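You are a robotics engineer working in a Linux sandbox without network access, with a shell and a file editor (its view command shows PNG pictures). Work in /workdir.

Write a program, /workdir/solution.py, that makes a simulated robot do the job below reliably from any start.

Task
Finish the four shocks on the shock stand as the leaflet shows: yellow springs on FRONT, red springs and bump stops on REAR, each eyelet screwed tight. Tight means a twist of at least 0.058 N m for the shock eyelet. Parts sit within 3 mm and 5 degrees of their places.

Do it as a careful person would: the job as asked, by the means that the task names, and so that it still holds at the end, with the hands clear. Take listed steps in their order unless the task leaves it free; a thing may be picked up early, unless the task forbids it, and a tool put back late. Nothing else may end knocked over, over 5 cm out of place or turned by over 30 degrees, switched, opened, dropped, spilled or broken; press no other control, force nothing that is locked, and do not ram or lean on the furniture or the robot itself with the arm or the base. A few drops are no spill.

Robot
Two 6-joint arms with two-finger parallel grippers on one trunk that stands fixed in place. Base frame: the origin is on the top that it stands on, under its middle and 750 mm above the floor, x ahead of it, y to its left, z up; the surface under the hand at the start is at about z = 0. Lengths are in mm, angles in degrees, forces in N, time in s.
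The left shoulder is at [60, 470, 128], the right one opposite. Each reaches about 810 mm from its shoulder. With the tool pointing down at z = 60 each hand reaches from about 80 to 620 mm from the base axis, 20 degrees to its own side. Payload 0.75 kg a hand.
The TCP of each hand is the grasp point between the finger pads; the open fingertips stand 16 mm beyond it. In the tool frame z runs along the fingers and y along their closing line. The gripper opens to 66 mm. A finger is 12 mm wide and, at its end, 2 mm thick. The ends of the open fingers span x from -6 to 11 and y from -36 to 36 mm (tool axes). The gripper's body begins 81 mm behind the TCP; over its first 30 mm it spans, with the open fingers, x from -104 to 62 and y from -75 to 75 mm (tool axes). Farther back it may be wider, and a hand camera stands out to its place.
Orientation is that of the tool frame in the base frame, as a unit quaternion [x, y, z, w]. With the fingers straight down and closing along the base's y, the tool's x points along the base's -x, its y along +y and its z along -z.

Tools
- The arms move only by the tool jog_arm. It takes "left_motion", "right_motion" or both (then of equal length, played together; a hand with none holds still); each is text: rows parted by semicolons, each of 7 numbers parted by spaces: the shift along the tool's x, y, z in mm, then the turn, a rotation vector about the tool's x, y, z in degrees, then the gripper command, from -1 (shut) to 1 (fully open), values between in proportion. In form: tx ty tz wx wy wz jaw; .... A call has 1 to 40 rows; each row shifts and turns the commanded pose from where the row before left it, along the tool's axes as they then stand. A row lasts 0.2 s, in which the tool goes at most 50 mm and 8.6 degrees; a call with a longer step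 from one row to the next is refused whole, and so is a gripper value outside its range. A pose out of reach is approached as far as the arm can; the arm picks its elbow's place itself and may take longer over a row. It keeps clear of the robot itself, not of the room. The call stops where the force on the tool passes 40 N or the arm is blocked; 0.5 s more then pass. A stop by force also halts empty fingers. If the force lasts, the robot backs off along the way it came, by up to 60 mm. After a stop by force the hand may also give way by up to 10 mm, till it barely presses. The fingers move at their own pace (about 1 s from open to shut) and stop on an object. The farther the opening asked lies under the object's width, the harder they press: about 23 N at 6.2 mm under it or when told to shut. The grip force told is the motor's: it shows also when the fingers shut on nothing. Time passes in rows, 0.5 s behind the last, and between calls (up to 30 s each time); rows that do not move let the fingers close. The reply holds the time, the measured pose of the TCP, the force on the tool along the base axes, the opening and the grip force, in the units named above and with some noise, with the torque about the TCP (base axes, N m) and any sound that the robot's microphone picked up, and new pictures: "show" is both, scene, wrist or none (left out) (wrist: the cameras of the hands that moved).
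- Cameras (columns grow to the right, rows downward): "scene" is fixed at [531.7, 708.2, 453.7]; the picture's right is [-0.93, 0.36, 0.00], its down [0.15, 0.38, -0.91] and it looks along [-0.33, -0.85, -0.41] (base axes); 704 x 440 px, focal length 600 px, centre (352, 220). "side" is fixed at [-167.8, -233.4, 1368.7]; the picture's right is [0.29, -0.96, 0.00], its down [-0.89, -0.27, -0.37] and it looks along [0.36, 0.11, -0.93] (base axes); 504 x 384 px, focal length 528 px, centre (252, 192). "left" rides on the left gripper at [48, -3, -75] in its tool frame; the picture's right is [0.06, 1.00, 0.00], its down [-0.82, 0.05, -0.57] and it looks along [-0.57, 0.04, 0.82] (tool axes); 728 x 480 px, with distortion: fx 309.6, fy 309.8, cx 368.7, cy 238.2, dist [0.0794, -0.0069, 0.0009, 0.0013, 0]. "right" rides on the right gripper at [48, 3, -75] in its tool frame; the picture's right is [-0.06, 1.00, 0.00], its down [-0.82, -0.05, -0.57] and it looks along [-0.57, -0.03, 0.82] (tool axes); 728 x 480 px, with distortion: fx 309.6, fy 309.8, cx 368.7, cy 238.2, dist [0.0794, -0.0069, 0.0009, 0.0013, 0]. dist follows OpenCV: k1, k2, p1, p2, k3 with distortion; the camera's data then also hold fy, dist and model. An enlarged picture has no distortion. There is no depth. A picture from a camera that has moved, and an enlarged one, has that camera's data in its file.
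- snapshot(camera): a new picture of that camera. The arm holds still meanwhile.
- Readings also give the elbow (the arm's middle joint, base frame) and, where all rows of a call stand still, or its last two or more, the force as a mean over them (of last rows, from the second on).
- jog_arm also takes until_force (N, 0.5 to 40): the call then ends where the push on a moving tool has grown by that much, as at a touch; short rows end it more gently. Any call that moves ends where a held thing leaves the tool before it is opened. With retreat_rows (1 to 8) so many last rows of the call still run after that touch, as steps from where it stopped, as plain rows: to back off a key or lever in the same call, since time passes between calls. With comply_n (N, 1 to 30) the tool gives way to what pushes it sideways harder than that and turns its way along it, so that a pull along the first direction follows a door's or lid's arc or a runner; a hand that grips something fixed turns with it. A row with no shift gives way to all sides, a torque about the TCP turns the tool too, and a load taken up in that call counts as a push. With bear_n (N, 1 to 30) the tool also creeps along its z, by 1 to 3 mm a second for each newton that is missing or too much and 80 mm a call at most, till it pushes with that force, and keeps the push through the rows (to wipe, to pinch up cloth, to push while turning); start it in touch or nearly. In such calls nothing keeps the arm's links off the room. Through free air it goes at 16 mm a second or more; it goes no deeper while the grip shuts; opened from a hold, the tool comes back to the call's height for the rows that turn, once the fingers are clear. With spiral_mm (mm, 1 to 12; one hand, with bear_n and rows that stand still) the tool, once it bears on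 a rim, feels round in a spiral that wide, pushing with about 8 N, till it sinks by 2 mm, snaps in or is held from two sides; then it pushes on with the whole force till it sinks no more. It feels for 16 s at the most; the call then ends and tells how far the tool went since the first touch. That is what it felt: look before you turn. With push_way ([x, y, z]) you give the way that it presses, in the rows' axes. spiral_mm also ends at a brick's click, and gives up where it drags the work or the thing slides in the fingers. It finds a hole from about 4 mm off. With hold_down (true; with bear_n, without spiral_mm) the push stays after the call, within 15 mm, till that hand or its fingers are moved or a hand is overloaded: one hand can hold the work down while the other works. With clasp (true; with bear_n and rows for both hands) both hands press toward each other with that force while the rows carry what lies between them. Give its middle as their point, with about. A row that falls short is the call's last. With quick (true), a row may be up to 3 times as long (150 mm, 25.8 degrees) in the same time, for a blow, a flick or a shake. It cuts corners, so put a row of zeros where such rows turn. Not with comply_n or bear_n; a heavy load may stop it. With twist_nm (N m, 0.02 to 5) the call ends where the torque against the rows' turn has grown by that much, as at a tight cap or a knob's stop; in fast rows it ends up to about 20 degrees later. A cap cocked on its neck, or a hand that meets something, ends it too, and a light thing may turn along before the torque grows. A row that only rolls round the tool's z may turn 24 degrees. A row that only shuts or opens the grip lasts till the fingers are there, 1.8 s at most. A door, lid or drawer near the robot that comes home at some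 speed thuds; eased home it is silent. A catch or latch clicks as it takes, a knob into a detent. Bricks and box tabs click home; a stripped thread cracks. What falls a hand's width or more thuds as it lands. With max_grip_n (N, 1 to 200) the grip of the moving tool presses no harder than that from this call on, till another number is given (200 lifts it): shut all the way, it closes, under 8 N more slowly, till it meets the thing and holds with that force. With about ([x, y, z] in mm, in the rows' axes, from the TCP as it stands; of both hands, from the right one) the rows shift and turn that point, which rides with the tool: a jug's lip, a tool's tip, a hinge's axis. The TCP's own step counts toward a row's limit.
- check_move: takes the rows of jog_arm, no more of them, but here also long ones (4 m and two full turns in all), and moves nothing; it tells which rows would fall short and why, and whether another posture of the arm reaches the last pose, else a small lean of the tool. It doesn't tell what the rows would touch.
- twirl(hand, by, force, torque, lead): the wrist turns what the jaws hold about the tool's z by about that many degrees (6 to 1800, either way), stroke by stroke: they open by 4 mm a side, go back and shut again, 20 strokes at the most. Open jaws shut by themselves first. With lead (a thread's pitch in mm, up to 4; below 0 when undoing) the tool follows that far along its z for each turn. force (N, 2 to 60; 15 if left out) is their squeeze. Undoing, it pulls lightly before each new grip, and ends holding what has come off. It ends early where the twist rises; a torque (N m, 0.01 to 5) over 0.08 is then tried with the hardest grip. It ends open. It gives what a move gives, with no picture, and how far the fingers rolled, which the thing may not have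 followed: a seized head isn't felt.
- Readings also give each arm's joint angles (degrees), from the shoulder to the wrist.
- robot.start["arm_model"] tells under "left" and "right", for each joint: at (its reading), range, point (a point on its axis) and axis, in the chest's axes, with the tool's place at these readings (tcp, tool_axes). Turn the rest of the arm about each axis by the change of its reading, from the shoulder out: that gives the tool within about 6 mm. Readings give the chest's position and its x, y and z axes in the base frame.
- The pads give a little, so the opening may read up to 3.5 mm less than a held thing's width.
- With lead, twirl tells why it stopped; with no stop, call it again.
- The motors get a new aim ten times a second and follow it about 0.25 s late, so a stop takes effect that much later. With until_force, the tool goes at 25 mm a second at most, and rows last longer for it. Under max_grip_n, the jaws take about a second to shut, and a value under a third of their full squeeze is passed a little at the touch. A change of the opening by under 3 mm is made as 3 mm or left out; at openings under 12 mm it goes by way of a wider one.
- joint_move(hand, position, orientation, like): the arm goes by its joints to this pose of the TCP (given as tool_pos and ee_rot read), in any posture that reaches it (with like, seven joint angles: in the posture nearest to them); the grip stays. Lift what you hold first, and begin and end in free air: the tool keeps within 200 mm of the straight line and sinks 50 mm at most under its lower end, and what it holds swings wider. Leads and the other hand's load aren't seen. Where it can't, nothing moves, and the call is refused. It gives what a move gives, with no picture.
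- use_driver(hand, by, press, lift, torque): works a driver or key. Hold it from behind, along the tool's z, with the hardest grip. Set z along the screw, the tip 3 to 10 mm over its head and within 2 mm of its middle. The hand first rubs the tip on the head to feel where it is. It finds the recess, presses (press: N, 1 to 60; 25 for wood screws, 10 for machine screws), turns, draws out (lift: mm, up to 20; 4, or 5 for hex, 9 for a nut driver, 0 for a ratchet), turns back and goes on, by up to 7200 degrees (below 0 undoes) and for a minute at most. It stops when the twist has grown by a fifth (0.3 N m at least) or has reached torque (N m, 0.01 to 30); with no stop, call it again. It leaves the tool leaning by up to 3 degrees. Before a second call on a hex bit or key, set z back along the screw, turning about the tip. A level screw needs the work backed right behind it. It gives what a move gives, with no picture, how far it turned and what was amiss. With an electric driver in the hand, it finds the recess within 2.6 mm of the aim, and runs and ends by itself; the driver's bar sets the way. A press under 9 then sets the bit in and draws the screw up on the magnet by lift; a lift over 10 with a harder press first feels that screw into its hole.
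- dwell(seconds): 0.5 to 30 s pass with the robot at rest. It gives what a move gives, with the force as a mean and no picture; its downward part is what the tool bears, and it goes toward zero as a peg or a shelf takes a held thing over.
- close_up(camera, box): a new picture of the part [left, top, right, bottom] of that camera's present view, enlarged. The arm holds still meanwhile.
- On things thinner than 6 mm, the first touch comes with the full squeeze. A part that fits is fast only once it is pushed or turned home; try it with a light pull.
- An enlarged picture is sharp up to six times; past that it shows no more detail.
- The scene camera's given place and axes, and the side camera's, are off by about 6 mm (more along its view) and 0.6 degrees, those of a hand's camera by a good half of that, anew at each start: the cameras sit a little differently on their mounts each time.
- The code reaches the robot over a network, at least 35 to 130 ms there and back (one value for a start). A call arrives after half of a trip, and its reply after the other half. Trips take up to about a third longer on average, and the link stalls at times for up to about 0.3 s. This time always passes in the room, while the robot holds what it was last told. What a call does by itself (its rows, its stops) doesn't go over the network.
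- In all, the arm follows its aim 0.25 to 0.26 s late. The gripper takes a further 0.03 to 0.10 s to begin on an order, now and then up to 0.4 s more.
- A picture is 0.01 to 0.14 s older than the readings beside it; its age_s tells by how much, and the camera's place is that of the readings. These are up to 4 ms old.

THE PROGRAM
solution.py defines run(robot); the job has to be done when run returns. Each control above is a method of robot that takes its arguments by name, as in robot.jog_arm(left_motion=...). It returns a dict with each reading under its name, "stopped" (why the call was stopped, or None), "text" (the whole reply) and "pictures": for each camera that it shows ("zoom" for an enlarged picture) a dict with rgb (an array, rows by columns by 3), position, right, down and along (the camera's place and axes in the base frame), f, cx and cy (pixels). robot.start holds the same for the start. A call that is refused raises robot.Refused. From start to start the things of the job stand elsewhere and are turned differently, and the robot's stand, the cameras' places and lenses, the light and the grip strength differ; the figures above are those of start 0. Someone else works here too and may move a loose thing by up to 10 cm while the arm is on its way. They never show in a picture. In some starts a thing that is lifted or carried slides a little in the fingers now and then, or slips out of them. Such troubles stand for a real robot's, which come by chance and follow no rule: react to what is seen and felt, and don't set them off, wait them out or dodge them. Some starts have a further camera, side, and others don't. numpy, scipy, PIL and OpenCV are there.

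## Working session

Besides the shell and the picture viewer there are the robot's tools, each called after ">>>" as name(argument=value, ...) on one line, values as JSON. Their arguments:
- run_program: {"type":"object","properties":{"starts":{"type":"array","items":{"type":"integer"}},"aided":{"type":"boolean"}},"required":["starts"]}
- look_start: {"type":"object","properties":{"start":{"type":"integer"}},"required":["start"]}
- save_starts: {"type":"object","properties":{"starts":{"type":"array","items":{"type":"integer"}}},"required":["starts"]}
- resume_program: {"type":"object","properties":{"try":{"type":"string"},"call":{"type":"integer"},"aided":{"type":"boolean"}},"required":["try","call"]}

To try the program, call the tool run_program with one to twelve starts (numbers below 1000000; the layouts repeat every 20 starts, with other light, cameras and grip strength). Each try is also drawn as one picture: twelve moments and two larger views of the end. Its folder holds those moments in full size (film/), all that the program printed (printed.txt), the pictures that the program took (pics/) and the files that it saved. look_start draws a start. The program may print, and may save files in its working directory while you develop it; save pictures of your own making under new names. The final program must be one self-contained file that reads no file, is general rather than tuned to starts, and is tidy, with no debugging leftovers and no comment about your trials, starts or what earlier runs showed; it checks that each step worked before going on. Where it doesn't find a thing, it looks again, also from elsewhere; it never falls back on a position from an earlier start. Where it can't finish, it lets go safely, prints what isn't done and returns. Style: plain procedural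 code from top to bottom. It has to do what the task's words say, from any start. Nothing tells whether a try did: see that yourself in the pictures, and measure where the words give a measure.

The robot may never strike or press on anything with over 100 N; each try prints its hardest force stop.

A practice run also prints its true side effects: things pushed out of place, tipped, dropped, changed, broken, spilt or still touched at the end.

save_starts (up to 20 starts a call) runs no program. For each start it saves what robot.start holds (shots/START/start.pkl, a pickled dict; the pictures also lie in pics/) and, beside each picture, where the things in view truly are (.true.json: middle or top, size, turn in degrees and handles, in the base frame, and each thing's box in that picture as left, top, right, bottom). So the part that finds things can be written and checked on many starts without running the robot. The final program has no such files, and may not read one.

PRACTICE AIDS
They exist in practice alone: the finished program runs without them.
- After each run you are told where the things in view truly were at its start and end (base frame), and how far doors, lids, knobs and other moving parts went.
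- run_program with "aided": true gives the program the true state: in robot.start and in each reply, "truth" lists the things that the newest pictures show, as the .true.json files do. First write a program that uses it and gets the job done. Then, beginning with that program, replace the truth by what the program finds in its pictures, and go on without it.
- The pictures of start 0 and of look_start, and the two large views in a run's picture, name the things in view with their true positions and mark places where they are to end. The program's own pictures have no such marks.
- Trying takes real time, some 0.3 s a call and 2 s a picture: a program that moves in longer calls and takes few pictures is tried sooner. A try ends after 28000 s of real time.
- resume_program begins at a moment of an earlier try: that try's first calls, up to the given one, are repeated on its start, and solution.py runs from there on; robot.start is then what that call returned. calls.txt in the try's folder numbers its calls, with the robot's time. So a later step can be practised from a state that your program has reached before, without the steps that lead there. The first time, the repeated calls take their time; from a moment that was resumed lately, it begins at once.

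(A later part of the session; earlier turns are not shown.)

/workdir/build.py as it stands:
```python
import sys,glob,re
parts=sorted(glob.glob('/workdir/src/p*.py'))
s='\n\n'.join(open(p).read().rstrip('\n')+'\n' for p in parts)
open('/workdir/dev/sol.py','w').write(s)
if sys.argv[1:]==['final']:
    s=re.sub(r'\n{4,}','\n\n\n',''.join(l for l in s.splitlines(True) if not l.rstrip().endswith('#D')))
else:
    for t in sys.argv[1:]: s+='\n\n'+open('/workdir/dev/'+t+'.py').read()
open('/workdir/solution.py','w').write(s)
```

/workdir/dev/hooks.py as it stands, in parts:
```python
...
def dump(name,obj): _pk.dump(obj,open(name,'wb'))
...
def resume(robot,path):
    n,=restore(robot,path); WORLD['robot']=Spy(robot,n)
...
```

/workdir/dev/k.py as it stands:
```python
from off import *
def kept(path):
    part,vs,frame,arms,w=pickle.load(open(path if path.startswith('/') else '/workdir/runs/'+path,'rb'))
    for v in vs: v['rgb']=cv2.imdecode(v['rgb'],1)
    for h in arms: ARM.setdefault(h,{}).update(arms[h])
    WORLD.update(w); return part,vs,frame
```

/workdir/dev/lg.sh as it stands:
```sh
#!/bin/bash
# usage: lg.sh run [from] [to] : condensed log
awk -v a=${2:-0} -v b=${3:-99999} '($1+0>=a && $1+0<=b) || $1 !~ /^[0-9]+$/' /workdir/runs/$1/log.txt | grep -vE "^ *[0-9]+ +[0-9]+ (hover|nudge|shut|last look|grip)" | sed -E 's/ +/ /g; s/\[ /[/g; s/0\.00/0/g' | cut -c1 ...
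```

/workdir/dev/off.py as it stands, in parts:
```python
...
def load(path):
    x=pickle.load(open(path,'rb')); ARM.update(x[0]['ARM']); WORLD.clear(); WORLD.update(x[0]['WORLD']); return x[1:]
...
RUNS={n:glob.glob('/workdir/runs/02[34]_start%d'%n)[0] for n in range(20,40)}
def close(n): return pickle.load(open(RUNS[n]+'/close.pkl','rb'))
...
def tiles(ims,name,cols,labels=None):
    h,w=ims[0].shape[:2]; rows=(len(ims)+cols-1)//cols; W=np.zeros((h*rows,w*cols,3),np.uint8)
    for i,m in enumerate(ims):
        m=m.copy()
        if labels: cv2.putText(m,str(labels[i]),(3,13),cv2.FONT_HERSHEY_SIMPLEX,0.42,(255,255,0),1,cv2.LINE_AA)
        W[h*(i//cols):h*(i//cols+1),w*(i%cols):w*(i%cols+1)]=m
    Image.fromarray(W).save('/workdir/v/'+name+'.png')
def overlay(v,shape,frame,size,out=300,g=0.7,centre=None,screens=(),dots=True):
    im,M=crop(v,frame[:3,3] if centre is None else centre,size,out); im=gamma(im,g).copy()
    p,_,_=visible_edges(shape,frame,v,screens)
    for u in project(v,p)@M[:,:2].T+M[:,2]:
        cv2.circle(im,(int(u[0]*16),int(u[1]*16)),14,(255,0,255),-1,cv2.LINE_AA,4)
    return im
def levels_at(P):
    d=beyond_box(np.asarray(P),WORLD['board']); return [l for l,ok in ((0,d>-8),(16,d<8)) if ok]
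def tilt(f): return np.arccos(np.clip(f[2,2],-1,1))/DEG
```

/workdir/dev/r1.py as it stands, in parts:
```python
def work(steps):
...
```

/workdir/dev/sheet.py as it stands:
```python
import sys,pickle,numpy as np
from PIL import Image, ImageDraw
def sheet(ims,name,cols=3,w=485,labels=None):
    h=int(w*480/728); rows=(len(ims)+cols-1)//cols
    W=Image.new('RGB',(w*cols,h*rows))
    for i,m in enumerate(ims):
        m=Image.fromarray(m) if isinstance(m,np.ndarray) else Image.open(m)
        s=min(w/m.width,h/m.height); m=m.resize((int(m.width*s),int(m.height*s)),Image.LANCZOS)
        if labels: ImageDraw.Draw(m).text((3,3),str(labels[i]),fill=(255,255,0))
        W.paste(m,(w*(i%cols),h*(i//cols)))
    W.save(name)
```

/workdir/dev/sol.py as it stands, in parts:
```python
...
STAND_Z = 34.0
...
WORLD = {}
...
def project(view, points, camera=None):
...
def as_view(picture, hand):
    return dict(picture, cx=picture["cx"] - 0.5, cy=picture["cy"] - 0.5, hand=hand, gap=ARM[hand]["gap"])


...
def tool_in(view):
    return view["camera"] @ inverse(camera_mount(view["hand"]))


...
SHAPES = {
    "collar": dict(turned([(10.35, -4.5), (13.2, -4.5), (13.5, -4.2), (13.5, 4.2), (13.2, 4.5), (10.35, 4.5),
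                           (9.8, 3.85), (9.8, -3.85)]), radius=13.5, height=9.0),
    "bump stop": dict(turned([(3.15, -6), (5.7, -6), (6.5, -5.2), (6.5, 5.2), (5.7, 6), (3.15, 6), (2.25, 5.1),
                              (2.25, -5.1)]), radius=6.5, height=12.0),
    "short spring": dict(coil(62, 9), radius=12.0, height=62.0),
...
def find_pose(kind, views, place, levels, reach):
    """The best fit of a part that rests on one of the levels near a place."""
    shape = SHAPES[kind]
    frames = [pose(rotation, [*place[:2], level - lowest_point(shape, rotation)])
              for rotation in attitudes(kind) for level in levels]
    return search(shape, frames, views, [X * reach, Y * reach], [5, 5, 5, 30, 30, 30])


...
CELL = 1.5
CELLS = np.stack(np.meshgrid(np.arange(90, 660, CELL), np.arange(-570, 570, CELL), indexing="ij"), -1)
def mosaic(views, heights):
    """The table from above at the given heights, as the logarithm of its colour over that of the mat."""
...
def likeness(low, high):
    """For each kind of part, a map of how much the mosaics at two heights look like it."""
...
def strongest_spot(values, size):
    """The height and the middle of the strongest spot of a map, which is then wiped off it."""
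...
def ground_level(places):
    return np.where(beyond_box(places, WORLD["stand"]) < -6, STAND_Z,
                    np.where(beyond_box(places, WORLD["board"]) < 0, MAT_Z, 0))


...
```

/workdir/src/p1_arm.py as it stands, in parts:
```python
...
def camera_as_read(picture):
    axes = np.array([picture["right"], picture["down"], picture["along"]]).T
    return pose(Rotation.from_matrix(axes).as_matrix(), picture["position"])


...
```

```bash
cd /workdir; dev/lg.sh 029_start0 615 | grep -E "examine"; W=135 dev/lg.sh 029_start1 | grep -vE " (examine|mount|==) " | awk '$1>0' | grep -E "TROUBLE|blocked|on shock|SURVEY|set down|!!|stand .* 0\.[01][0-9]$"; tail -60 runs/029_start1/log.txt | grep -E "screw|Trouble|TROUBLE" | sed -E 's/ +/ /g' | cut -c1-130
```

```text
 621 820 examine cup [266.45 -381.73 22.10] [263.23 -386.13 10.97] 83.90 12.65 0.24
 627 832 examine cup [263.23 -386.13 10.97] [259.30 -366.93 27.58] 73.80 19.82 0.27
 633 842 examine cup [259.30 -366.93 27.58] [270.95 -358.96 29.10] 84.85 -12.51 0.16
 4 3 SURVEY
 78 131 on shock collar [-0.15 0.09 -0.79] [-0.47 -0.23 0] 61.99 0.46
 108 165 on shock collar [0.02 0.02 -0.28] [-0.24 0.27 -0] 65.34 0.47
 139 200 on shock collar [0.10 0.15 -0.58] [-0.17 0.28 0] 45.28 0.39
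 170 231 on shock collar [-0 0.01 -0.21] [0.11 0.15 -0] 42.26 0.38
 202 265 on shock bump stop [-0.04 0.03 -0.19] [-0.03 -0.17 -0] 14.50 0.33
 234 301 on shock bump stop [-0 -0.01 -0.16] [-0.15 -0.07 0] 17.85 0.36
 255 325 stand [-0.09 0.32 -0] [0 -0.01 -0.06] -3.72 0.19
 270 342 on shock short spring [-0.27 0.12 0.76] [-0.10 0.08 85.38] 39.59 0.38
 303 375 on shock short spring [-0.13 -0.23 2.45] [0.26 0.03 43.27] 19.28 0.28
 339 416 on shock long spring [-0.17 0.11 -0.43] [0.13 0.38 135.11] 22.00 0.28
 359 436 stand [-0.29 -0.38 0] [-0.02 -0.01 0.12] -19.36 0.18
 377 457 on shock long spring [-0.13 -0.04 -0.12] [-0.13 -0.20 132.61] 12.71 0.25
 380 460 on shock long spring [-0.12 -0.13 -3.53] [-0.07 0.42 0.74] 24.01 0.25
 380 461 on shock long spring [-0.29 -0.07 -0.32] [0.34 -0.01 133.82] 23.48 0.24
 399 480 stand [0.31 0.43 0] [0 -0 0.07] -8.04 0.19
 408 489 on shock cup [-0.05 0.12 -0.42] [-0.18 0.43 -0] 37.47 0.49
 425 506 stand [-0.01 0.29 0] [0 -0.01 0.09] -59.38 0.15
 466 575 stand [9.84 6.08 0.05] [-0.01 -0.02 0.18] -108.96 0.17
 470 585 stand [0.10 0.23 -0] [0.01 -0.01 0.02] -10.69 0.19
 481 599 on shock cup [-0.03 0.08 -0.59] [-0.01 0.19 -0] 37.45 0.50
 497 619 stand [-0.33 0.25 0] [0.02 -0.01 -0.07] -6.23 0.19
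 508 635 on shock cup [-0.14 0.07 -0.40] [-0.01 0.14 -0] 23.61 0.39
 537 672 on shock cup [-0.01 -0.11 0.05] [0.55 0.54 0] 33.08 0.45
 554 691 stand [-0.13 0.36 -0] [-0 -0.02 0.19] -8.69 0.19
 558 701 blocked
 566 715 blocked
 575 731 blocked
 584 748 blocked
 593 766 blocked
 594 768 set down [240 -135.00 16.00] 90 0 0.27 1.23
 630 818 blocked
 640 834 blocked
 651 846 on shock eyelet [-0.02 -0.03 2.83] [-0.16 0.39 91.19] 19.37 0.35
 654 849 stand [0.15 -0.13 -0] [-0.01 -0.04 0.01] -18.64 0.19
 654 849 on shock eyelet [-0.03 -0.06 2.84] [-0.53 0.15 89.04] 22.36 0.43
 726 947 on shock eyelet [-0.12 -0.23 -0.42] [0.07 -0.03 33.52] 28.57 0.40
 740 971 set down [240 0 16.00] 270 -8.00 37.52 3.45
 744 980 set down [240 0 16.00] 270 0 26.50 3.72
 768 1020 set down [240 135.00 16.00] 240 4.00 -52.61 2.21
 772 1028 set down [240 135.00 16.00] 240 8.00 -56.62 2.98
 799 1059 stand [-0.44 -0.47 0] [0.01 -0.02 -0.11] -39.47 0.15
 842 1130 stand [1.27 15.19 0] [-0.01 -0 1.76] -399.13 0.06
 842 1130 TROUBLE the shock stand is not to be seen
 842 1130 set down [240 180 16.00] 300 0 -10.01 1.27
 870 1161 stand [5.09 5.25 -0] [-0 -0 -1.36] -129.43 0.05
 917 1239 stand [-0.29 -0.26 0] [0.01 -0.02 -0.12] -45.46 0.15
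 962 1326 stand [-0.07 -0.43 0] [0.01 -0.02 -0.34] -36.92 0.16
1005 1410 stand [-9.70 13.07 -0] [0 0 4.06] -420.27 0.05
1005 1410 TROUBLE the shock stand is not to be seen
1005 1410 set down [240 135.00 16.00] 210 0 -9.70 1.45
1031 1451 stand [-5.79 4.48 0] [-0 -0 5.98] -112.22 0.06
1090 1567 on shock eyelet [0.01 -0.06 3.17] [-0.19 -0.10 91.27] 26.51 0.39
1093 1571 stand [0.02 -0.10 0] [0 -0.03 -0.26] -22.53 0.18
1093 1572 on shock eyelet [0.07 0.03 3.12] [0.31 -0.02 89.97] 38.57 0.51
1005 1410 TROUBLE the shock stand is not to be seen
1105 1583 screw 0.00 29.72 10.30 0.00 [ 1.15 -1.93 -12.78] [ 4.30 -6.30 2.20]
 if kind=='eyelet': screw_on(shock); checkpoint('tight%d'%shock['along'])
 File "solution.py", line 1782, in screw_on
 raise Trouble("the fingers are not on the flats of the eyelet")
<run_path>.Trouble: the fingers are not on the flats of the eyelet
```

View /workdir/runs/029_start1/film.png

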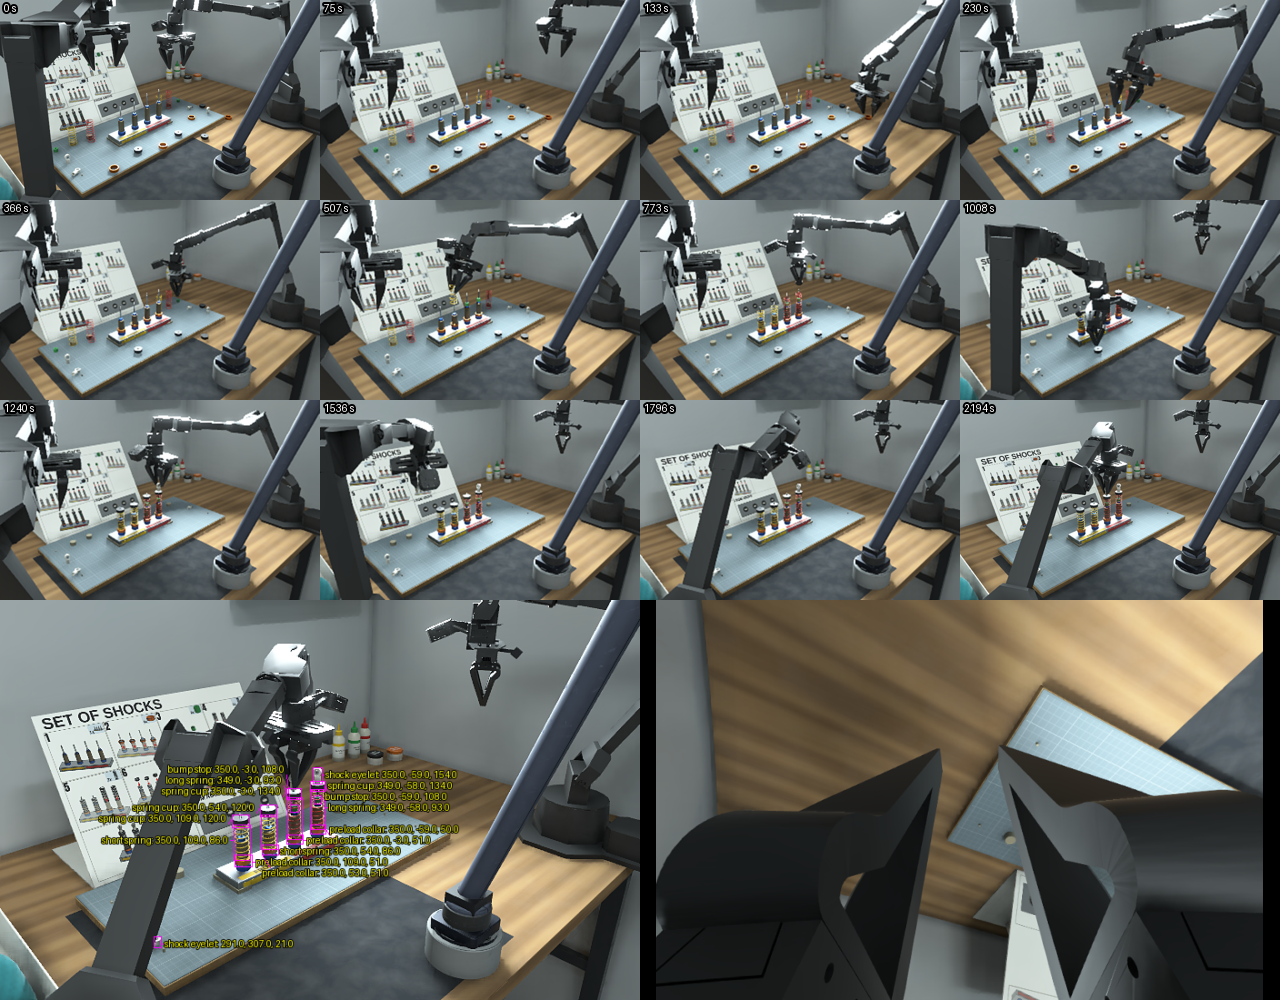

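```bash
cd /workdir; awk '($1>=548 && $1<=577)||($1>=640&&$1<=726)||$1>=1078' runs/029_start1/log.txt | sed -E 's/ +/ /g; s/\[ /[/g; s/0\.00/0/g' | cut -c1-150 | grep -v "^ [0-9]* [0-9]* \(shut\|last\)"
```

```text
 548 684 hover [0.17 0.48 0.63]
 549 684 nudge [0.31 0.24 0.06] [0 1.72 1.16 -0.07 -2.62 0] [-0.04 -0.10 0.11 0.07 -0.26 -0.11] [-0.60 0.60 2.00] 19.00
 551 687 nudge [-0.07 0.13 -0.24] [0 -1.44 -1.57 -0.07 3.49 0] [-0.01 -0.27 0.39 0.08 -0.60 -0.02] [-0.50 0.40 -3.00] 5.90
 551 687 mount eyelet -84.00 89.94 3.00 0.91
 554 691 held [2.34 0.23 -2.43] [-0.02 0.16 1.86] (-3.68 0.11) (8.48 0.37)
 554 691 stand [-0.13 0.36 -0] [-0 -0.02 0.19] -8.69 0.19
 555 693 hover [0.63 -0.36 -1.47]
 556 695 sink [0.83 -0.24 9.42] 4 [1.20 1.10 13.30] 5.90
 557 697 sink [0.93 -0.04 9.42] 4 [-0.60 -0.30 11.10] 5.90
 558 701 sink [1.39 0.26 9.20] 8 [-1.30 -2.80 9.40] 5.90
 558 701 blocked
 559 702 nudge [-0.13 -0.91 -0.32] [0 0 -1.50 0.20 1.49 0] [0.04 0.03 0.01 -0.16 0.20 0.22] [-3.20 -4.20 -1.90] 5.90
 559 702 mount eyelet -84.00 91.92 3.00 0.99
 562 705 held [-0.01 0.10 0.01] [-0.03 -0.05 0] (8.81 0.38) (11.32 0.53)
 562 705 stand [0.08 -0 -0] [-0.01 -0.02 0.14] 24.68 0.23
 563 707 hover [-0.15 0.12 0.20]
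 564 709 sink [0.17 0.51 9.39] 4 [-2.50 -3.00 10.90] 5.90
 565 711 sink [0.43 0.86 9.38] 4 [-3.60 -4.40 8.60] 5.90
 566 715 sink [1.36 2.19 9.49] 8 [-3.50 -4.30 7.90] 5.90
 566 715 blocked
 567 717 nudge [-0.40 -0.29 -5.57] [0 -0.31 -0.91 -0.07 1.35 0] [-0.04 0.30 0.57 0.16 -0.32 -0.02] [-1.10 0.10 -2.10] 5.90
 567 717 mount eyelet -84.00 91.87 3.00 0.99
 570 719 held [0.08 0.02 0.06] [-0.01 -0.24 0.01] (8.01 0.36) (9.22 0.39)
 570 720 stand [0.29 0.16 0] [-0.01 -0.03 -0.03] 6.93 0.21
 571 721 hover [0.69 -1.13 -2.28]
 572 723 hover [-0.41 -0.59 -0.61]
 573 724 sink [0.05 -0.03 9.28] 4 [-5.30 -5.90 7.10] 5.90
 574 727 sink [0.41 0.42 9.18] 4 [0.40 -1.00 10.90] 5.90
 575 731 sink [0.79 1.41 9.17] 8 [-0.80 -2.00 8.50] 5.90
 575 731 blocked
 576 733 nudge [0.33 -1.26 -3.74] [0 -0.87 0 -0.09 0.30 0.55] [0 0.49 -0.13 -0.23 0.36 -0.03] [-0.30 -0.40 -2.40] 5.90
 576 733 mount eyelet -84.00 91.71 3.00 0.99
 640 834 sink [2.23 2.44 5.81] 8 [-2.00 -3.50 6.50] 5.90
 640 834 blocked
 641 836 nudge [0.19 0.27 -4.16] [0 -1.35 0 0.05 0.66 0.82] [-0.02 0.56 -0.16 0.04 0.13 -0.28] [1.70 3.60 -2.00] 5.90
 641 836 mount eyelet -84.00 91.18 3.00 0.85
 644 838 held [0.01 -0.04 -0] [0.02 0.01 -0.02] (5.97 0.38) (7.80 0.40)
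 644 839 stand [0.01 -0.03 -0] [-0.01 -0.02 0.18] 14.94 0.22
 645 840 hover [-0.62 -0.40 -1.66]
 646 842 sink [0.05 -0.06 2.43] 4 [-0.10 -1.00 2.30] 5.90
 648 843 nudge [0.71 0.60 0.44] [0 0 -2.86 -0.02 2.66 0] [-0.02 0.22 -0.44 -0 0.19 -0.03] [-2.60 -3.50 -2.30] 18.90
 651 846 on shock eyelet [-0.02 -0.03 2.83] [-0.16 0.39 91.19] 19.37 0.35
 651 846 == checkpoint eyelet-84
 654 849 stand [0.15 -0.13 -0] [-0.01 -0.04 0.01] -18.64 0.19
 654 849 on shock eyelet [-0.03 -0.06 2.84] [-0.53 0.15 89.04] 22.36 0.43
 655 850 hover [-0.07 0.60 -0.32]
 656 851 nudge [-0.34 -0.06 -3.01] [0 0 2.05 -0.11 -1.64 0] [-0 0.01 0.56 0.07 -0.40 -0] [2.50 3.40 1.60] 26.80
 657 851 nudge [0.54 -0.19 2.03] [0 0 -1.92 -0.08 1.59 0] [-0.02 0.13 -0.61 -0.09 0.49 -0.05] [-3.10 -5.20 -1.90] 26.80
 658 852 nudge [-0.34 -0.70 -4.73] [0 -0.38 2.38 0.14 -2.05 0] [0.02 0.20 0.57 -0.08 -0.27 0.04] [5.80 8.20 1.20] 26.80
 659 852 nudge [-0.63 -0.31 -0.20] [0 0 -2.26 0.02 1.75 0] [0.01 0.10 -0.13 0.06 0.30 0.02] [-3.30 -4.40 -2.40] 26.80
 660 853 nudge [0.38 -0.07 -0.32] [0 0 1.31 -0.09 -1.31 0] [-0.03 0.15 -0.20 -0.01 0.18 -0.04] [2.40 2.60 1.70] 26.80
 662 855 screw 0 -38.74 6.00 -0.04 [0.52 -0.87 0.70] [1.70 2.30 3.60]
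 663 859 screw 134.11 95.16 6.00 0.04 [0.73 -0.95 0.70] [1.90 1.80 4.40]
 665 866 screw 314.11 94.87 6.10 0.05 [0.94 -1.03 0.42] [0.40 -0.90 1.60]
 667 867 nudge [0.84 -0.36 0.73] [0 0 -1.34 0.31 1.42 0] [-0 0.02 -0.17 -0.20 0.10 0.01] [-2.80 -3.80 -1.80] 27.00
 668 868 nudge [0.69 -0.75 -2.12] [0 -0.37 2.13 0.21 -1.83 0] [-0.02 0.35 -0.20 -0.19 0.28 -0.01] [3.90 6.40 2.00] 27.00
 669 868 nudge [0.39 -1.03 -1.03] [0 0 -1.75 0.22 1.44 0] [0.01 0.12 -0 -0.22 0.20 0.01] [-2.60 -3.30 -2.30] 27.00
 670 869 nudge [1.01 -0.46 -0.52] [0 -0.47 1.95 0.21 -1.92 0] [0.03 0.49 -0.73 -0.32 0.65 0.02] [2.60 5.30 2.20] 27.00
 672 874 screw 493.82 94.81 6.10 0.07 [0.58 -0.70 -0.44] [-0.40 -0.20 0.50]
 674 876 nudge [-0.50 0.10 -3.03] [0 -0.42 -1.02 0.33 1.03 0] [0.02 0.42 -0.13 0.12 0.24 0.08] [-0.30 0.10 -1.30] 27.00
 675 876 nudge [0.02 -0.56 -2.15] [0 -0.62 1.82 -0.16 -1.73 0] [-0.03 0.47 -0.39 0.01 0.53 -0.05] [3.70 5.90 1.60] 27.00
 676 877 nudge [0.15 -0.15 1.51] [0 0 -1.75 0.05 1.37 0] [-0.02 0.08 -0.44 0.04 0.40 -0.01] [-3.80 -4.60 -2.50] 27.00
 677 877 nudge [-0.07 -0.03 -2.53] [0 -0.56 2.58 0.02 -2.31 0] [0.05 0.45 -0.28 -0.07 0.33 0.04] [4.90 6.30 1.60] 27.00
 678 878 nudge [0.60 -0.81 -0.11] [0 0 -1.83 -0.05 1.54 0] [-0.03 0.02 -0.03 -0.14 0.12 -0.05] [-2.20 -5.10 -2.40] 27.00
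 679 878 nudge [0.26 -0.54 -3.93] [0 -0.47 2.13 0.22 -1.99 0] [0.02 0.32 0.20 -0.14 -0.05 0.02] [3.90 5.90 1.70] 27.00
 681 883 screw 673.39 94.87 6.20 0.09 [0.70 -1.06 -3.71] [-0.10 -0.90 0]
 683 885 nudge [0.45 -1.09 -1.31] [0 0 -2.04 0.26 1.78 0] [-0.07 0.12 0.05 -0.04 0.15 -0.04] [-2.20 -3.60 -2.20] 27.20
 684 885 nudge [0.10 -1.05 -3.15] [0 -0.40 1.78 0.21 -1.77 0] [0.01 0.38 -0.03 -0.16 0.30 0.01] [4.50 5.00 -0.10] 27.20
 685 886 nudge [0.03 -0.85 -0.10] [0 0 -1.95 0.12 1.46 0] [-0.02 -0.03 0.07 -0.03 0.12 0] [-2.80 -4.10 -2.70] 27.20
 686 886 nudge [-0.18 -0.39 -2.61] [0 -0.34 1.91 0.08 -1.88 0] [0.06 0.26 0.06 -0.11 0.10 0.05] [5.00 7.10 1.60] 27.20
 687 887 nudge [-0.06 -0.52 -0.58] [0 0 -1.85 -0.03 1.48 0] [-0.05 0.01 0.10 0.09 0.04 -0.03] [-3.50 -4.20 -2.10] 27.20
 688 887 nudge [0.48 0.29 3.84] [0 0 1.24 0.01 -1.21 0] [0.04 0.05 -0.82 -0.09 0.61 0.02] [0 2.30 1.80] 27.20
 690 892 screw 852.77 95.14 6.20 0.09 [0.86 -1.13 3.09] [-0.50 -1.80 -0.10]
 692 894 nudge [-0 -0.57 -2.72] [0 0 0 0.17 -0.13 0] [0.01 0.03 -0.05 -0.05 0.19 0.03] [-0.70 -0.40 1.00] 27.20
 693 894 nudge [0.19 0.05 -3.30] [0 -0.47 1.62 0.03 -1.60 0] [-0.03 0.35 0.03 0.11 -0.02 -0.03] [3.90 6.40 1.90] 27.20
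 694 895 nudge [0.32 -0.12 -1.18] [0 0 -1.97 -0.04 1.74 0] [0.01 0.09 0.07 -0.04 -0.06 -0.13] [-3.10 -3.10 -4.20] 27.20
 695 895 nudge [0.31 -0.06 -3.10] [0 -0.44 1.87 0.02 -1.66 0] [0.02 0.32 0.04 -0.05 -0.03 0.15] [3.90 6.50 1.80] 27.20
 696 896 nudge [0.09 -0.01 -1.48] [0 0 -1.94 0.01 1.70 0] [-0.04 0.13 0.06 0.13 -0.03 -0.11] [-2.80 -3.30 -2.80] 27.20
 697 896 nudge [0.51 -1.12 -3.66] [0.32 -0.46 1.83 -0.75 -1.64 0] [-0.04 0.38 0.06 -0.18 0.17 0.01] [5.80 6.10 1.70] 27.20
 699 901 screw 1032.43 94.96 6.20 0.07 [-0.90 0.09 -3.84] [-0.80 -2.10 0.50]
 701 903 nudge [0.08 -0.23 2.20] [0 0 -2.19 -0.05 1.30 0] [0.02 0.19 -0.76 -0.10 0.71 0.13] [-3.40 -4.80 -3.30] 27.20
 702 903 nudge [0.25 -0.27 -0.82] [0 -0.48 2.58 0.07 -2.32 0] [-0.05 0.33 -0.41 0.01 0.43 -0.03] [3.90 5.80 0.70] 27.20
 704 908 screw 1212.10 95.05 6.20 0.07 [-0.09 -0.61 -1.74] [-0.20 -1.70 0.60]
 706 914 screw 1392.10 94.92 6.10 0.07 [0.02 -0.81 -1.34] [2.50 4.30 2.90]
 708 918 screw 1428.00 -49.26 6.10 0.07 [-0.06 -0.42 -1.49] [4.60 4.00 6.70]
 709 920 screw 1433.00 -44.22 6.10 0.09 [-0.08 -0.43 -1.52] [-0.50 -1.40 0.60]
 710 922 screw 1438.00 -39.45 6.10 0.11 [-0 -0.43 -1.54] [-1.60 -1.60 -0.40]
 711 924 screw 1443.00 -34.00 6.10 0.09 [0.01 -0.45 -1.54] [-1.60 -1.90 0.20]
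 712 925 screw 1448.00 -29.38 6.10 0.10 [0.02 -0.45 -1.52] [-1.40 -1.60 0.10]
 713 927 screw 1453.00 -24.25 6.10 0.08 [0.04 -0.43 -1.48] [-1.10 -2.50 -1.20]
 714 929 screw 1458.00 -19.29 6.10 0.09 [0.05 -0.43 -1.45] [-1.20 -2.90 0.70]
 715 931 screw 1463.00 -14.19 6.10 0.16 [0.07 -0.56 -1.34] [-2.00 -2.80 0.50]
 716 932 screw 1468.00 -9.45 6.10 0.13 [0.19 -0.55 -1.41] [-1.10 -1.90 0.40]
 717 934 screw 1473.00 -4.21 6.10 0.18 [0.21 -0.54 -1.29] [-1.00 -1.50 0]
 718 936 screw 1478.00 0.70 6.20 0.16 [0.20 -0.54 -1.28] [-0.10 -2.10 -0.20]
 719 938 screw 1483.00 5.64 6.20 0.26 [0.24 -0.62 -1.25] [-1.60 -1.60 -0.40]
 720 940 screw 1488.00 10.28 6.20 0.23 [0.23 -0.66 -1.27] [-0.80 -2.40 0.30]
 721 942 screw 1513.00 35.29 8.20 0.33 [0.12 -1.28 -1.38] [-0.60 -0.70 0.80]
 723 943 nudge [-0.86 -1.30 -2.29] [0 0.54 -3.81 -0.01 3.27 0] [0.02 0.07 0.33 -0.08 0.17 -0.01] [-3.90 -4.80 -2.60] 27.20
 726 947 on shock eyelet [-0.12 -0.23 -0.42] [0.07 -0.03 33.52] 28.57 0.40
 726 947 == checkpoint tight-84
1079 1548 held [0.12 0.09 0.01] [-0.08 0.44 -0.12] (9.71 0.40) (9.64 0.38)
1079 1549 stand [-0.18 -0.02 -0] [-0.02 -0.03 -0.10] 32.20 0.23
1080 1551 hover [3.73 3.19 -4.50]
1081 1554 hover [1.53 1.65 -1.48]
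1082 1555 hover [0.84 1.48 -2.69]
1083 1557 hover [1.36 -0.01 -0.66]
1084 1558 hover [-0.36 1.24 0.72]
1085 1560 sink [1.38 -0.60 1.98] 4 [2.70 -3.50 3.10] 5.90
1087 1563 nudge [1.12 -1.07 2.45] [0 -1.33 -0.43 0.03 0.01 0] [-0.02 0.16 -0.77 0.17 0.05 0.01] [5.80 -8.00 1.80] 18.90
1090 1567 on shock eyelet [0.01 -0.06 3.17] [-0.19 -0.10 91.27] 26.51 0.39
1090 1567 == checkpoint eyelet-28
1093 1571 stand [0.02 -0.10 0] [0 -0.03 -0.26] -22.53 0.18
1093 1572 on shock eyelet [0.07 0.03 3.12] [0.31 -0.02 89.97] 38.57 0.51
1094 1573 hover [5.04 5.23 -5.38]
1095 1574 hover [1.42 1.85 -0.39]
1096 1575 hover [0.45 -0.33 -1.52]
1097 1576 nudge [-0.12 -0.75 6.25] [0 1.31 -0.64 -0.07 0.74 0] [-0 -1.17 1.00 -0.13 -0.94 0.12] [-0.50 1.40 1.20] 26.90
1098 1576 nudge [0.73 -1.84 -6.77] [0 0.68 -1.45 0.15 1.11 0] [0.04 -0.13 1.59 -0.23 -1.48 -0.04] [5.20 -7.20 1.50] 26.90
1099 1577 nudge [0.62 -0.82 3.57] [0 0.59 -1.10 0.11 1.27 0] [-0.05 0.32 -1.32 0.16 0.54 0.04] [-4.30 5.80 -2.50] 26.90
1100 1577 nudge [0.11 0.42 -2.94] [0 -0.80 0.86 -0.01 -0.35 0] [0.03 0.24 0.12 -0.01 0.05 -0.04] [-0.90 0.20 -2.40] 26.90
1101 1578 nudge [0.98 -1.11 2.07] [0 0 0.82 -0.08 -0.55 0] [-0.04 -0.09 -0.25 0.17 -0.27 0.01] [2.20 -3.80 1.40] 26.90
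1102 1579 nudge [0.24 -0.73 -0.64] [0 0 -0.99 -0.06 0.96 0] [0.04 0 0.12 -0.16 -0.27 0.03] [-1.00 2.20 -2.40] 26.90
1103 1579 nudge [0.63 -1.28 -9.17] [0 0.30 0.68 0.05 -0.14 0] [-0.03 0.36 1.14 0 -1.03 -0.02] [4.20 -6.70 2.30] 26.90
1105 1583 screw 0 29.72 10.30 0 [1.15 -1.93 -12.78] [4.30 -6.30 2.20]
1105 1583 Traceback (most recent call last):
 File "solution.py", line 1847, in work
 if kind=='eyelet': screw_on(shock); checkpoint('tight%d'%shock['along'])
 ~~~~~~~~^^^^^^^
 File "solution.py", line 1782, in screw_on
 turn_until_tight(hand, shock)
 ~~~~~~~~~~~~~~~~^^^^^^^^^^^^^
 File "solution.py", line 1755, in turn_until_tight
 raise Trouble("the fingers are not on the flats of the eyelet")
<run_path>.Trouble: the fingers are not on the flats of the eyelet
1105 1583 == checkpoint fail
```

```bash
cd /workdir
awk '($1>=275 && $1<=316)' runs/029_start0/log.txt | sed -E 's/ +/ /g; s/\[ /[/g; s/0\.00/0/g' | cut -c1-130 | grep -E "hover|sink|mount|grip|shut"; cat runs/029_start[01]/log.txt | grep " examine " | sed -E 's/ +/ /g; s/\[[^]]*\]//g; s/(short|long|bump) /\1/' | awk '{a[$4]=a[$4]" "int($6)"/"$7} END{for(k in a) print k,a[k]}'; cat runs/029_start[01]/log.txt | grep " last look " | awk '{printf "%s/%s ", int($(NF-1)),$NF}'
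```

```text
 276 347 hover [0.40 2.59 -0.21]
 277 348 hover [0.81 -0.16 -0.43]
 280 350 shut [-0.17 0.23 1.21] 9.50
 281 352 mount bump stop -28.00 285.00 2.00 2.00
 285 359 hover [0.61 1.59 -4.93]
 286 360 hover [0.19 0.03 -3.07]
 287 362 hover [-0.18 0.80 -4.60]
 288 363 hover [1.24 -0.05 -2.57]
 289 365 hover [-1.50 -0.97 -4.57]
 290 367 sink [-1.76 -0.40 6.42] 4 [-4.40 9.30 -0.50] 9.50
 291 369 sink [-1.46 -0.99 6.90] 4 [2.60 -5.30 8.40] 9.50
 292 371 sink [-1.86 -1.79 7.20] 8 [0.90 -4.80 6.80] 9.50
 293 373 mount bump stop -28.00 300 2.00 2.98
 297 379 hover [-1.61 -0.43 -4.37]
 298 381 hover [0.42 0.50 -11.22]
 299 383 hover [1.71 0.44 -5.21]
 300 384 hover [1.56 1.17 2.49]
 301 385 hover [1.54 0.83 0.83]
 302 386 sink [2.13 0.41 6.41] 4 [-2.20 3.30 0.30] 11.30
 303 387 sink [2.15 -0.02 6.99] 4 [0.10 2.50 3.10] 11.30
 304 389 sink [1.15 -0.19 6.00] 8 [-2.40 3.80 1.20] 11.30
 305 390 mount bump stop -28.00 300 2.00 2.90
 309 395 hover [-0.49 1.85 -4.24]
 310 396 hover [0.62 -0.70 -5.93]
 311 398 hover [1.08 -0.36 2.48]
 312 399 hover [0.69 1.65 -2.93]
 313 400 hover [-0.13 0.22 0.57]
 314 401 sink [0.86 0.23 1.01] 4 [-4.60 10.30 -2.90] 11.30
 315 401 sink [0.69 0.13 2.00] 4 [-2.80 4.40 -0.90] 11.30
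eyelet  61/0.45 45/0.39 116/0.56 94/0.48 28/0.32 37/0.36 36/0.35
longspring  44/0.26 61/0.28 53/0.27 23/0.23 31/0.24
shortspring  74/0.32 65/0.31 38/0.26 35/0.26
cup  82/0.50 12/0.24 19/0.27 -12/0.16 81/0.50 92/0.54 98/0.56 90/0.53
bumpstop  98/0.56 98/0.57 66/0.45 75/0.48
collar  250/0.54 273/0.57 -76/0.03 273/0.58 260/0.56 242/0.53 250/0.54 243/0.53 269/0.57 257/0.55
152/0.61 -71/0.00 151/0.62 167/0.65 150/0.61 52/0.59 51/0.58 51/0.36 49/0.36 47/0.32 44/0.35 42/0.31 41/0.50 134/0.57 118/0.53 139/0.59 132/0.57 35/0.46 41/0.51 35/0.33 35/0.31 21/0.26 32/0.29 25/0.38 51/0.59 54/0.62 40/0.50 32/0.54 35/0.51 34/0.45 59/0.60 18/0.38 23/0.39 37/0.50 
```

```bash
cd /workdir; cat > dev/t29.py <<'E'
from k import *
ims=[];lab=[]
for f in sorted(glob.glob('/workdir/runs/029_start1/kept/*held*')):
    held,vs,frame=kept(f)
    if held['kind']!='eyelet' or int(f.split('/')[-1][:4]) not in (554,625,644,740,768,799,1079): continue
    v=vs[0]; ex=tool_in(v)@held['pose']
    ims+=[overlay(v,SHAPES['eyelet'],ex,44,300,0.9)]; lab+=[f.split('/')[-1][:4]+' expected']
    ims+=[overlay(v,SHAPES['eyelet'],frame,44,300,0.9,centre=ex[:3,3])]; lab+=['fit']
tiles(ims,'a',4,lab)
E
python3 dev/t29.py
```

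```text
(no output)
```

View /workdir/v/a.png

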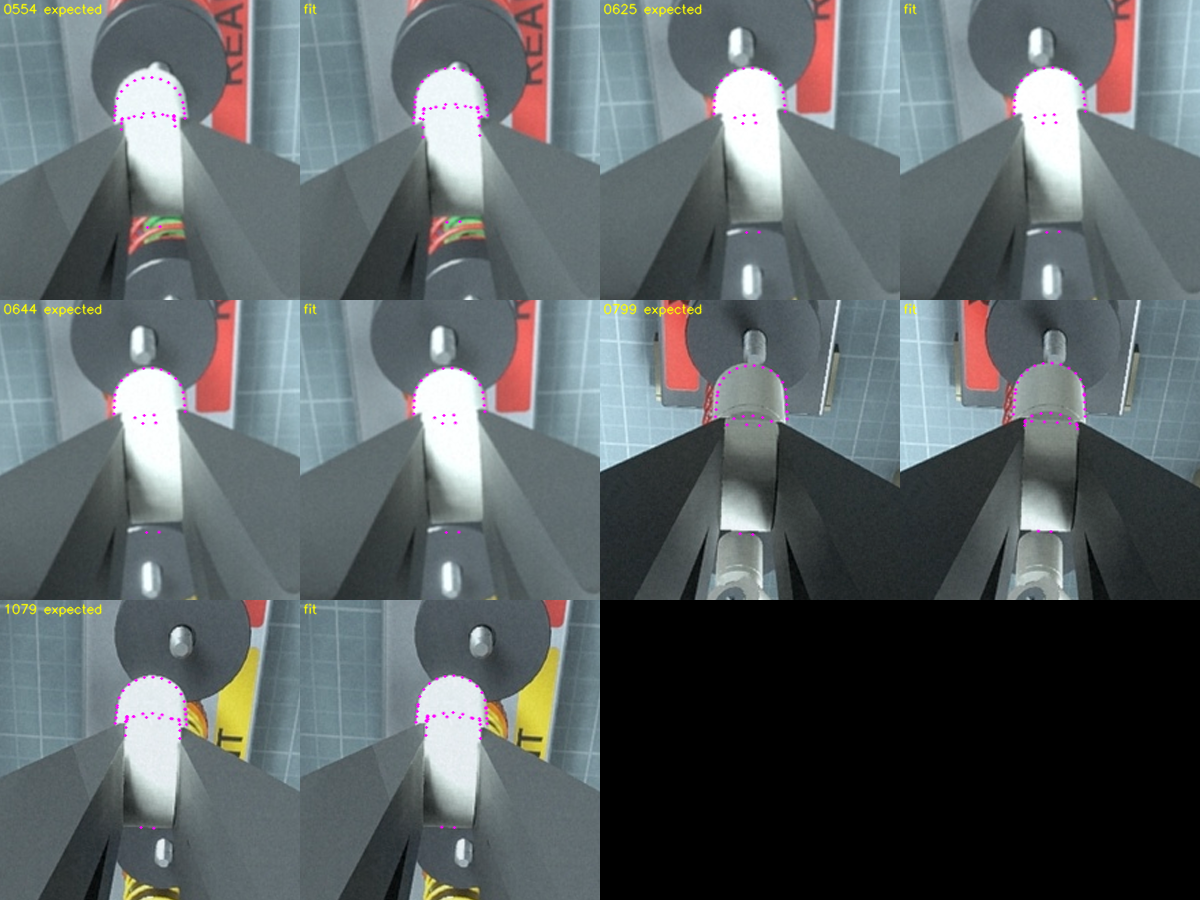

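```bash
cd /workdir; python3 - <<'E'
import pickle,numpy as np
np.set_printoptions(precision=2,suppress=True)
for n in range(0,20,2):
    s=pickle.load(open('shots/%d/start.pkl'%n,'rb')); p=s['pictures']['scene']; print(n,np.array(p['position']),np.array(p['along']),round(p['f']),p['rgb'].shape,list(s['pictures']))
E
cat > dev/e2.py <<'E'
def run(robot):
    resume(robot,'029_start1/eyelet-28.pkl'); r=WORLD['robot']
    sc=robot.start['pictures'].get('scene') or r.snapshot(camera='scene')['pictures']['scene']
    v=as_view(sc,'left'); v['camera']=camera_as_read(v); out=[]
    for size in (60,100):
        u,w=project(v,np.array([350,-3,160.])); h=0.55*size*v['f']/900
        z=r.close_up(camera='scene',box=[int(u-1.5*h),int(w-h),int(u+1.5*h),int(w+h)])['pictures']['zoom']; out.append(z)
    dump('z.pkl',(sc,out))
E
python3 build.py hooks e2; grep -n "" runs/029_start1/calls.txt | sed -n '1077,1086p' | cut -c1-120
```

```text
0 [531.7 708.2 453.7] [-0.33 -0.85 -0.41] 600 (440, 704, 3) ['scene', 'right', 'left', 'side']
2 [-264.8  580.   506.2] [ 0.62 -0.66 -0.42] 567 (440, 704, 3) ['scene', 'right', 'left', 'side']
4 [329.9 855.1 532. ] [-0.01 -0.86 -0.5 ] 586 (440, 704, 3) ['scene', 'right', 'left', 'side']
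6 [111.3 806.3 498.4] [ 0.11 -0.89 -0.45] 560 (440, 704, 3) ['scene', 'right', 'left', 'side']
8 [-357.8  568.1  440.4] [ 0.74 -0.59 -0.34] 601 (440, 704, 3) ['scene', 'right', 'left', 'side']
10 [ 72.1 799.  460.9] [ 0.22 -0.87 -0.44] 604 (440, 704, 3) ['scene', 'right', 'left', 'side']
12 [226.7 767.1 405.6] [ 0.13 -0.93 -0.34] 534 (440, 704, 3) ['scene', 'right', 'left', 'side']
14 [481.4 836.7 487.1] [-0.27 -0.86 -0.43] 528 (440, 704, 3) ['scene', 'right', 'left', 'side']
16 [ 575.9 1092.8  694.7] [-0.19 -0.86 -0.47] 604 (440, 704, 3) ['scene', 'right', 'left', 'side']
18 [322.2 783.7 475.5] [-0.03 -0.89 -0.45] 556 (440, 704, 3) ['scene', 'right', 'left', 'side']
1077:1077 2146.4 s jog_arm
1078:1078 2146.4 s snapshot
1079:1079 2146.7 s close_up
1080:1080 2149.4 s jog_arm
1081:1081 2151.8 s jog_arm
1082:1082 2154.1 s jog_arm
1083:1083 2156.5 s jog_arm
1084:1084 2158.8 s jog_arm
1085:1085 2160.4 s jog_arm
1086:1086 2161.8 s jog_arm
```

```bash
cd /workdir; cat > dev/t30.py <<'E'
from off import *
cv2.setNumThreads(1)
res={}
for n in map(int,sys.argv[1:]):
    V,off=load(RUNS[n]+'/survey2.pkl'); WORLD['board']=pickle.load(open('/workdir/v/m%d.pkl'%n,'rb'))[0]
    for p,vs in close(n):
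        if p['kind']=='shock' or len(vs)<2: continue
        f,score,share=find_pose(p['kind'],vs,p['pose'][:3,3],levels_at(p['pose'][:3,3]),5)
        res.setdefault(p['kind'],[]).append('%d:%d/%.2f%s'%(n,score,share,'(t%d)'%tilt(f) if 5<tilt(f)<175 else ''))
for k in res: print(k,' '.join(res[k]))
E
(python3 dev/t30.py 20 21 22 23 24 25 26 27 28 29 > v/o1.txt &  python3 dev/t30.py 30 31 32 33 34 35 36 37 38 39 > v/o2.txt; wait); cat v/o1.txt v/o2.txt | sort
```

```text
bump stop 20:86/0.52 21:94/0.55 22:109/0.61 23:77/0.49 24:86/0.52 25:94/0.55 26:95/0.55 27:113/0.62 28:85/0.52 29:81/0.50
bump stop 30:103/0.59 31:97/0.56 32:71/0.47 33:123/0.66 34:81/0.50 35:98/0.56 36:39/0.34 37:81/0.50 38:52/0.39 39:113/0.62
collar 20:299/0.61 21:296/0.60 22:298/0.60 23:286/0.59 24:207/0.48 24:241/0.60(t39) 25:206/0.48 25:242/0.60(t44) 26:241/0.53 26:164/0.55(t47) 27:307/0.61 27:296/0.62(t43) 27:207/0.54(t40) 28:247/0.53 28:222/0.58(t51) 29:281/0.58
collar 30:293/0.60 31:265/0.56 32:241/0.53 33:260/0.55 33:226/0.58(t47) 34:292/0.61 35:253/0.54 36:264/0.56 36:232/0.52(t41) 37:284/0.60 38:298/0.60 38:220/0.63(t56) 39:317/0.63
cup 20:84/0.51 20:99/0.57 20:107/0.59 20:88/0.55 21:98/0.57 21:106/0.59 21:122/0.64 21:109/0.60 22:80/0.54 22:64/0.43(t42) 22:103/0.58 22:105/0.59 23:92/0.54 23:70/0.46 23:95/0.55 23:104/0.58 24:100/0.56 24:73/0.47 24:91/0.53 24:98/0.56 25:102/0.58 25:56/0.40(t67) 25:98/0.56 25:200/0.54 26:112/0.62 26:61/0.42 26:51/0.39 26:89/0.53 27:108/0.60 27:105/0.59 27:82/0.47(t66) 27:94/0.55 28:88/0.52 28:70/0.46 28:94/0.55 28:91/0.53 29:77/0.52 29:99/0.56 29:89/0.53 29:106/0.59
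cup 30:99/0.56 30:79/0.49 30:107/0.59 30:65/0.44 31:97/0.56 31:108/0.60 31:104/0.58 31:82/0.54 32:81/0.50 32:74/0.45(t41) 32:104/0.58 32:104/0.58 33:83/0.48(t66) 33:99/0.56 33:82/0.50 33:74/0.47 34:61/0.42 34:193/0.52 34:100/0.57 34:89/0.53 35:99/0.46(t90) 35:103/0.58 35:93/0.54 35:126/0.66 36:52/0.39 36:98/0.56 36:231/0.58 36:97/0.56 37:88/0.53 37:108/0.60 37:104/0.58 37:111/0.61 38:70/0.49 38:90/0.58 38:109/0.60 38:111/0.61 39:97/0.56 39:88/0.53 39:84/0.51 39:88/0.53
eyelet 20:67/0.48 21:70/0.49 21:113/0.55(t97) 22:60/0.45 23:54/0.43 24:62/0.46 24:101/0.54(t98) 25:119/0.57(t97) 25:64/0.46 26:68/0.49 26:112/0.54(t98) 27:78/0.53 28:70/0.49 29:47/0.40
eyelet 30:57/0.44 31:122/0.59(t97) 31:58/0.43 32:51/0.41 32:107/0.54(t97) 33:71/0.50 33:102/0.51(t97) 34:52/0.42 34:109/0.54(t97) 35:119/0.58(t97) 35:80/0.52 36:52/0.42 37:63/0.47 38:67/0.48 38:107/0.54(t97) 39:125/0.60(t97) 39:72/0.50
long spring 20:84/0.31 21:95/0.33 22:77/0.30 23:56/0.28 24:57/0.28 25:59/0.28 26:90/0.32 27:87/0.32 28:39/0.25 29:61/0.28
long spring 30:75/0.30 31:59/0.28 32:29/0.24 33:106/0.34 34:42/0.26 35:71/0.30 36:21/0.23 37:81/0.31 38:87/0.32 39:88/0.32
short spring 20:83/0.34 21:93/0.35 22:94/0.36 23:64/0.31 24:57/0.29 25:60/0.30 26:72/0.32 27:119/0.40 28:70/0.32 29:81/0.34
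short spring 30:86/0.34 31:89/0.35 32:43/0.27 33:119/0.40 34:68/0.31 35:84/0.34 36:53/0.29 37:89/0.35 38:77/0.33 39:88/0.34
```

```bash
cd /workdir; cat > dev/t31.py <<'E'
from k import *
ims=[]
for f in ('029_start0/views1.pkl','029_start0/views2.pkl','029_start1/views1.pkl'):
    V,=load('/workdir/runs/'+f)
    m=mosaic(V,STAND_Z); c=-75 if 'start0' in f else 25
    i0=int((350-70-90)/CELL); j0=int((c-160+570)/CELL)
    ims.append(cv2.resize(np.uint8(np.clip(np.exp(m[i0:i0+94,j0:j0+214])*150,0,255)),None,fx=3,fy=3,interpolation=cv2.INTER_CUBIC))
part,vs,frame=kept('029_start0/kept/0621_examine.pkl')
row=np.hstack([cv2.resize(overlay(v,SHAPES['cup'],frame,70,321),(321,282)) for v in vs]); ims.append(row)
tiles(ims,'a',2)
V,=load('/workdir/runs/029_start0/views2.pkl'); low,high=(mosaic(V,ground_level(CELLS)+h) for h in (6,24)); m=likeness(low,high)['cup']
for i in range(7): print(strongest_spot(m,23))
E
python3 dev/t31.py
```

```text
(np.float32(1.4134496), array([  97.23,  378.82]))
(np.float32(1.199355), array([468.90,  -2.68]))
(np.float32(1.1157475), array([ 379.02, -412.78]))
(np.float32(1.0768224), array([ 342.56, -258.48]))
(np.float32(0.97125536), array([ 269.34, -377.53]))
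(np.float32(0.83811504), array([ 583.38,  488.29]))
(np.float32(0.7949246), array([ 195.99,  103.73]))
```

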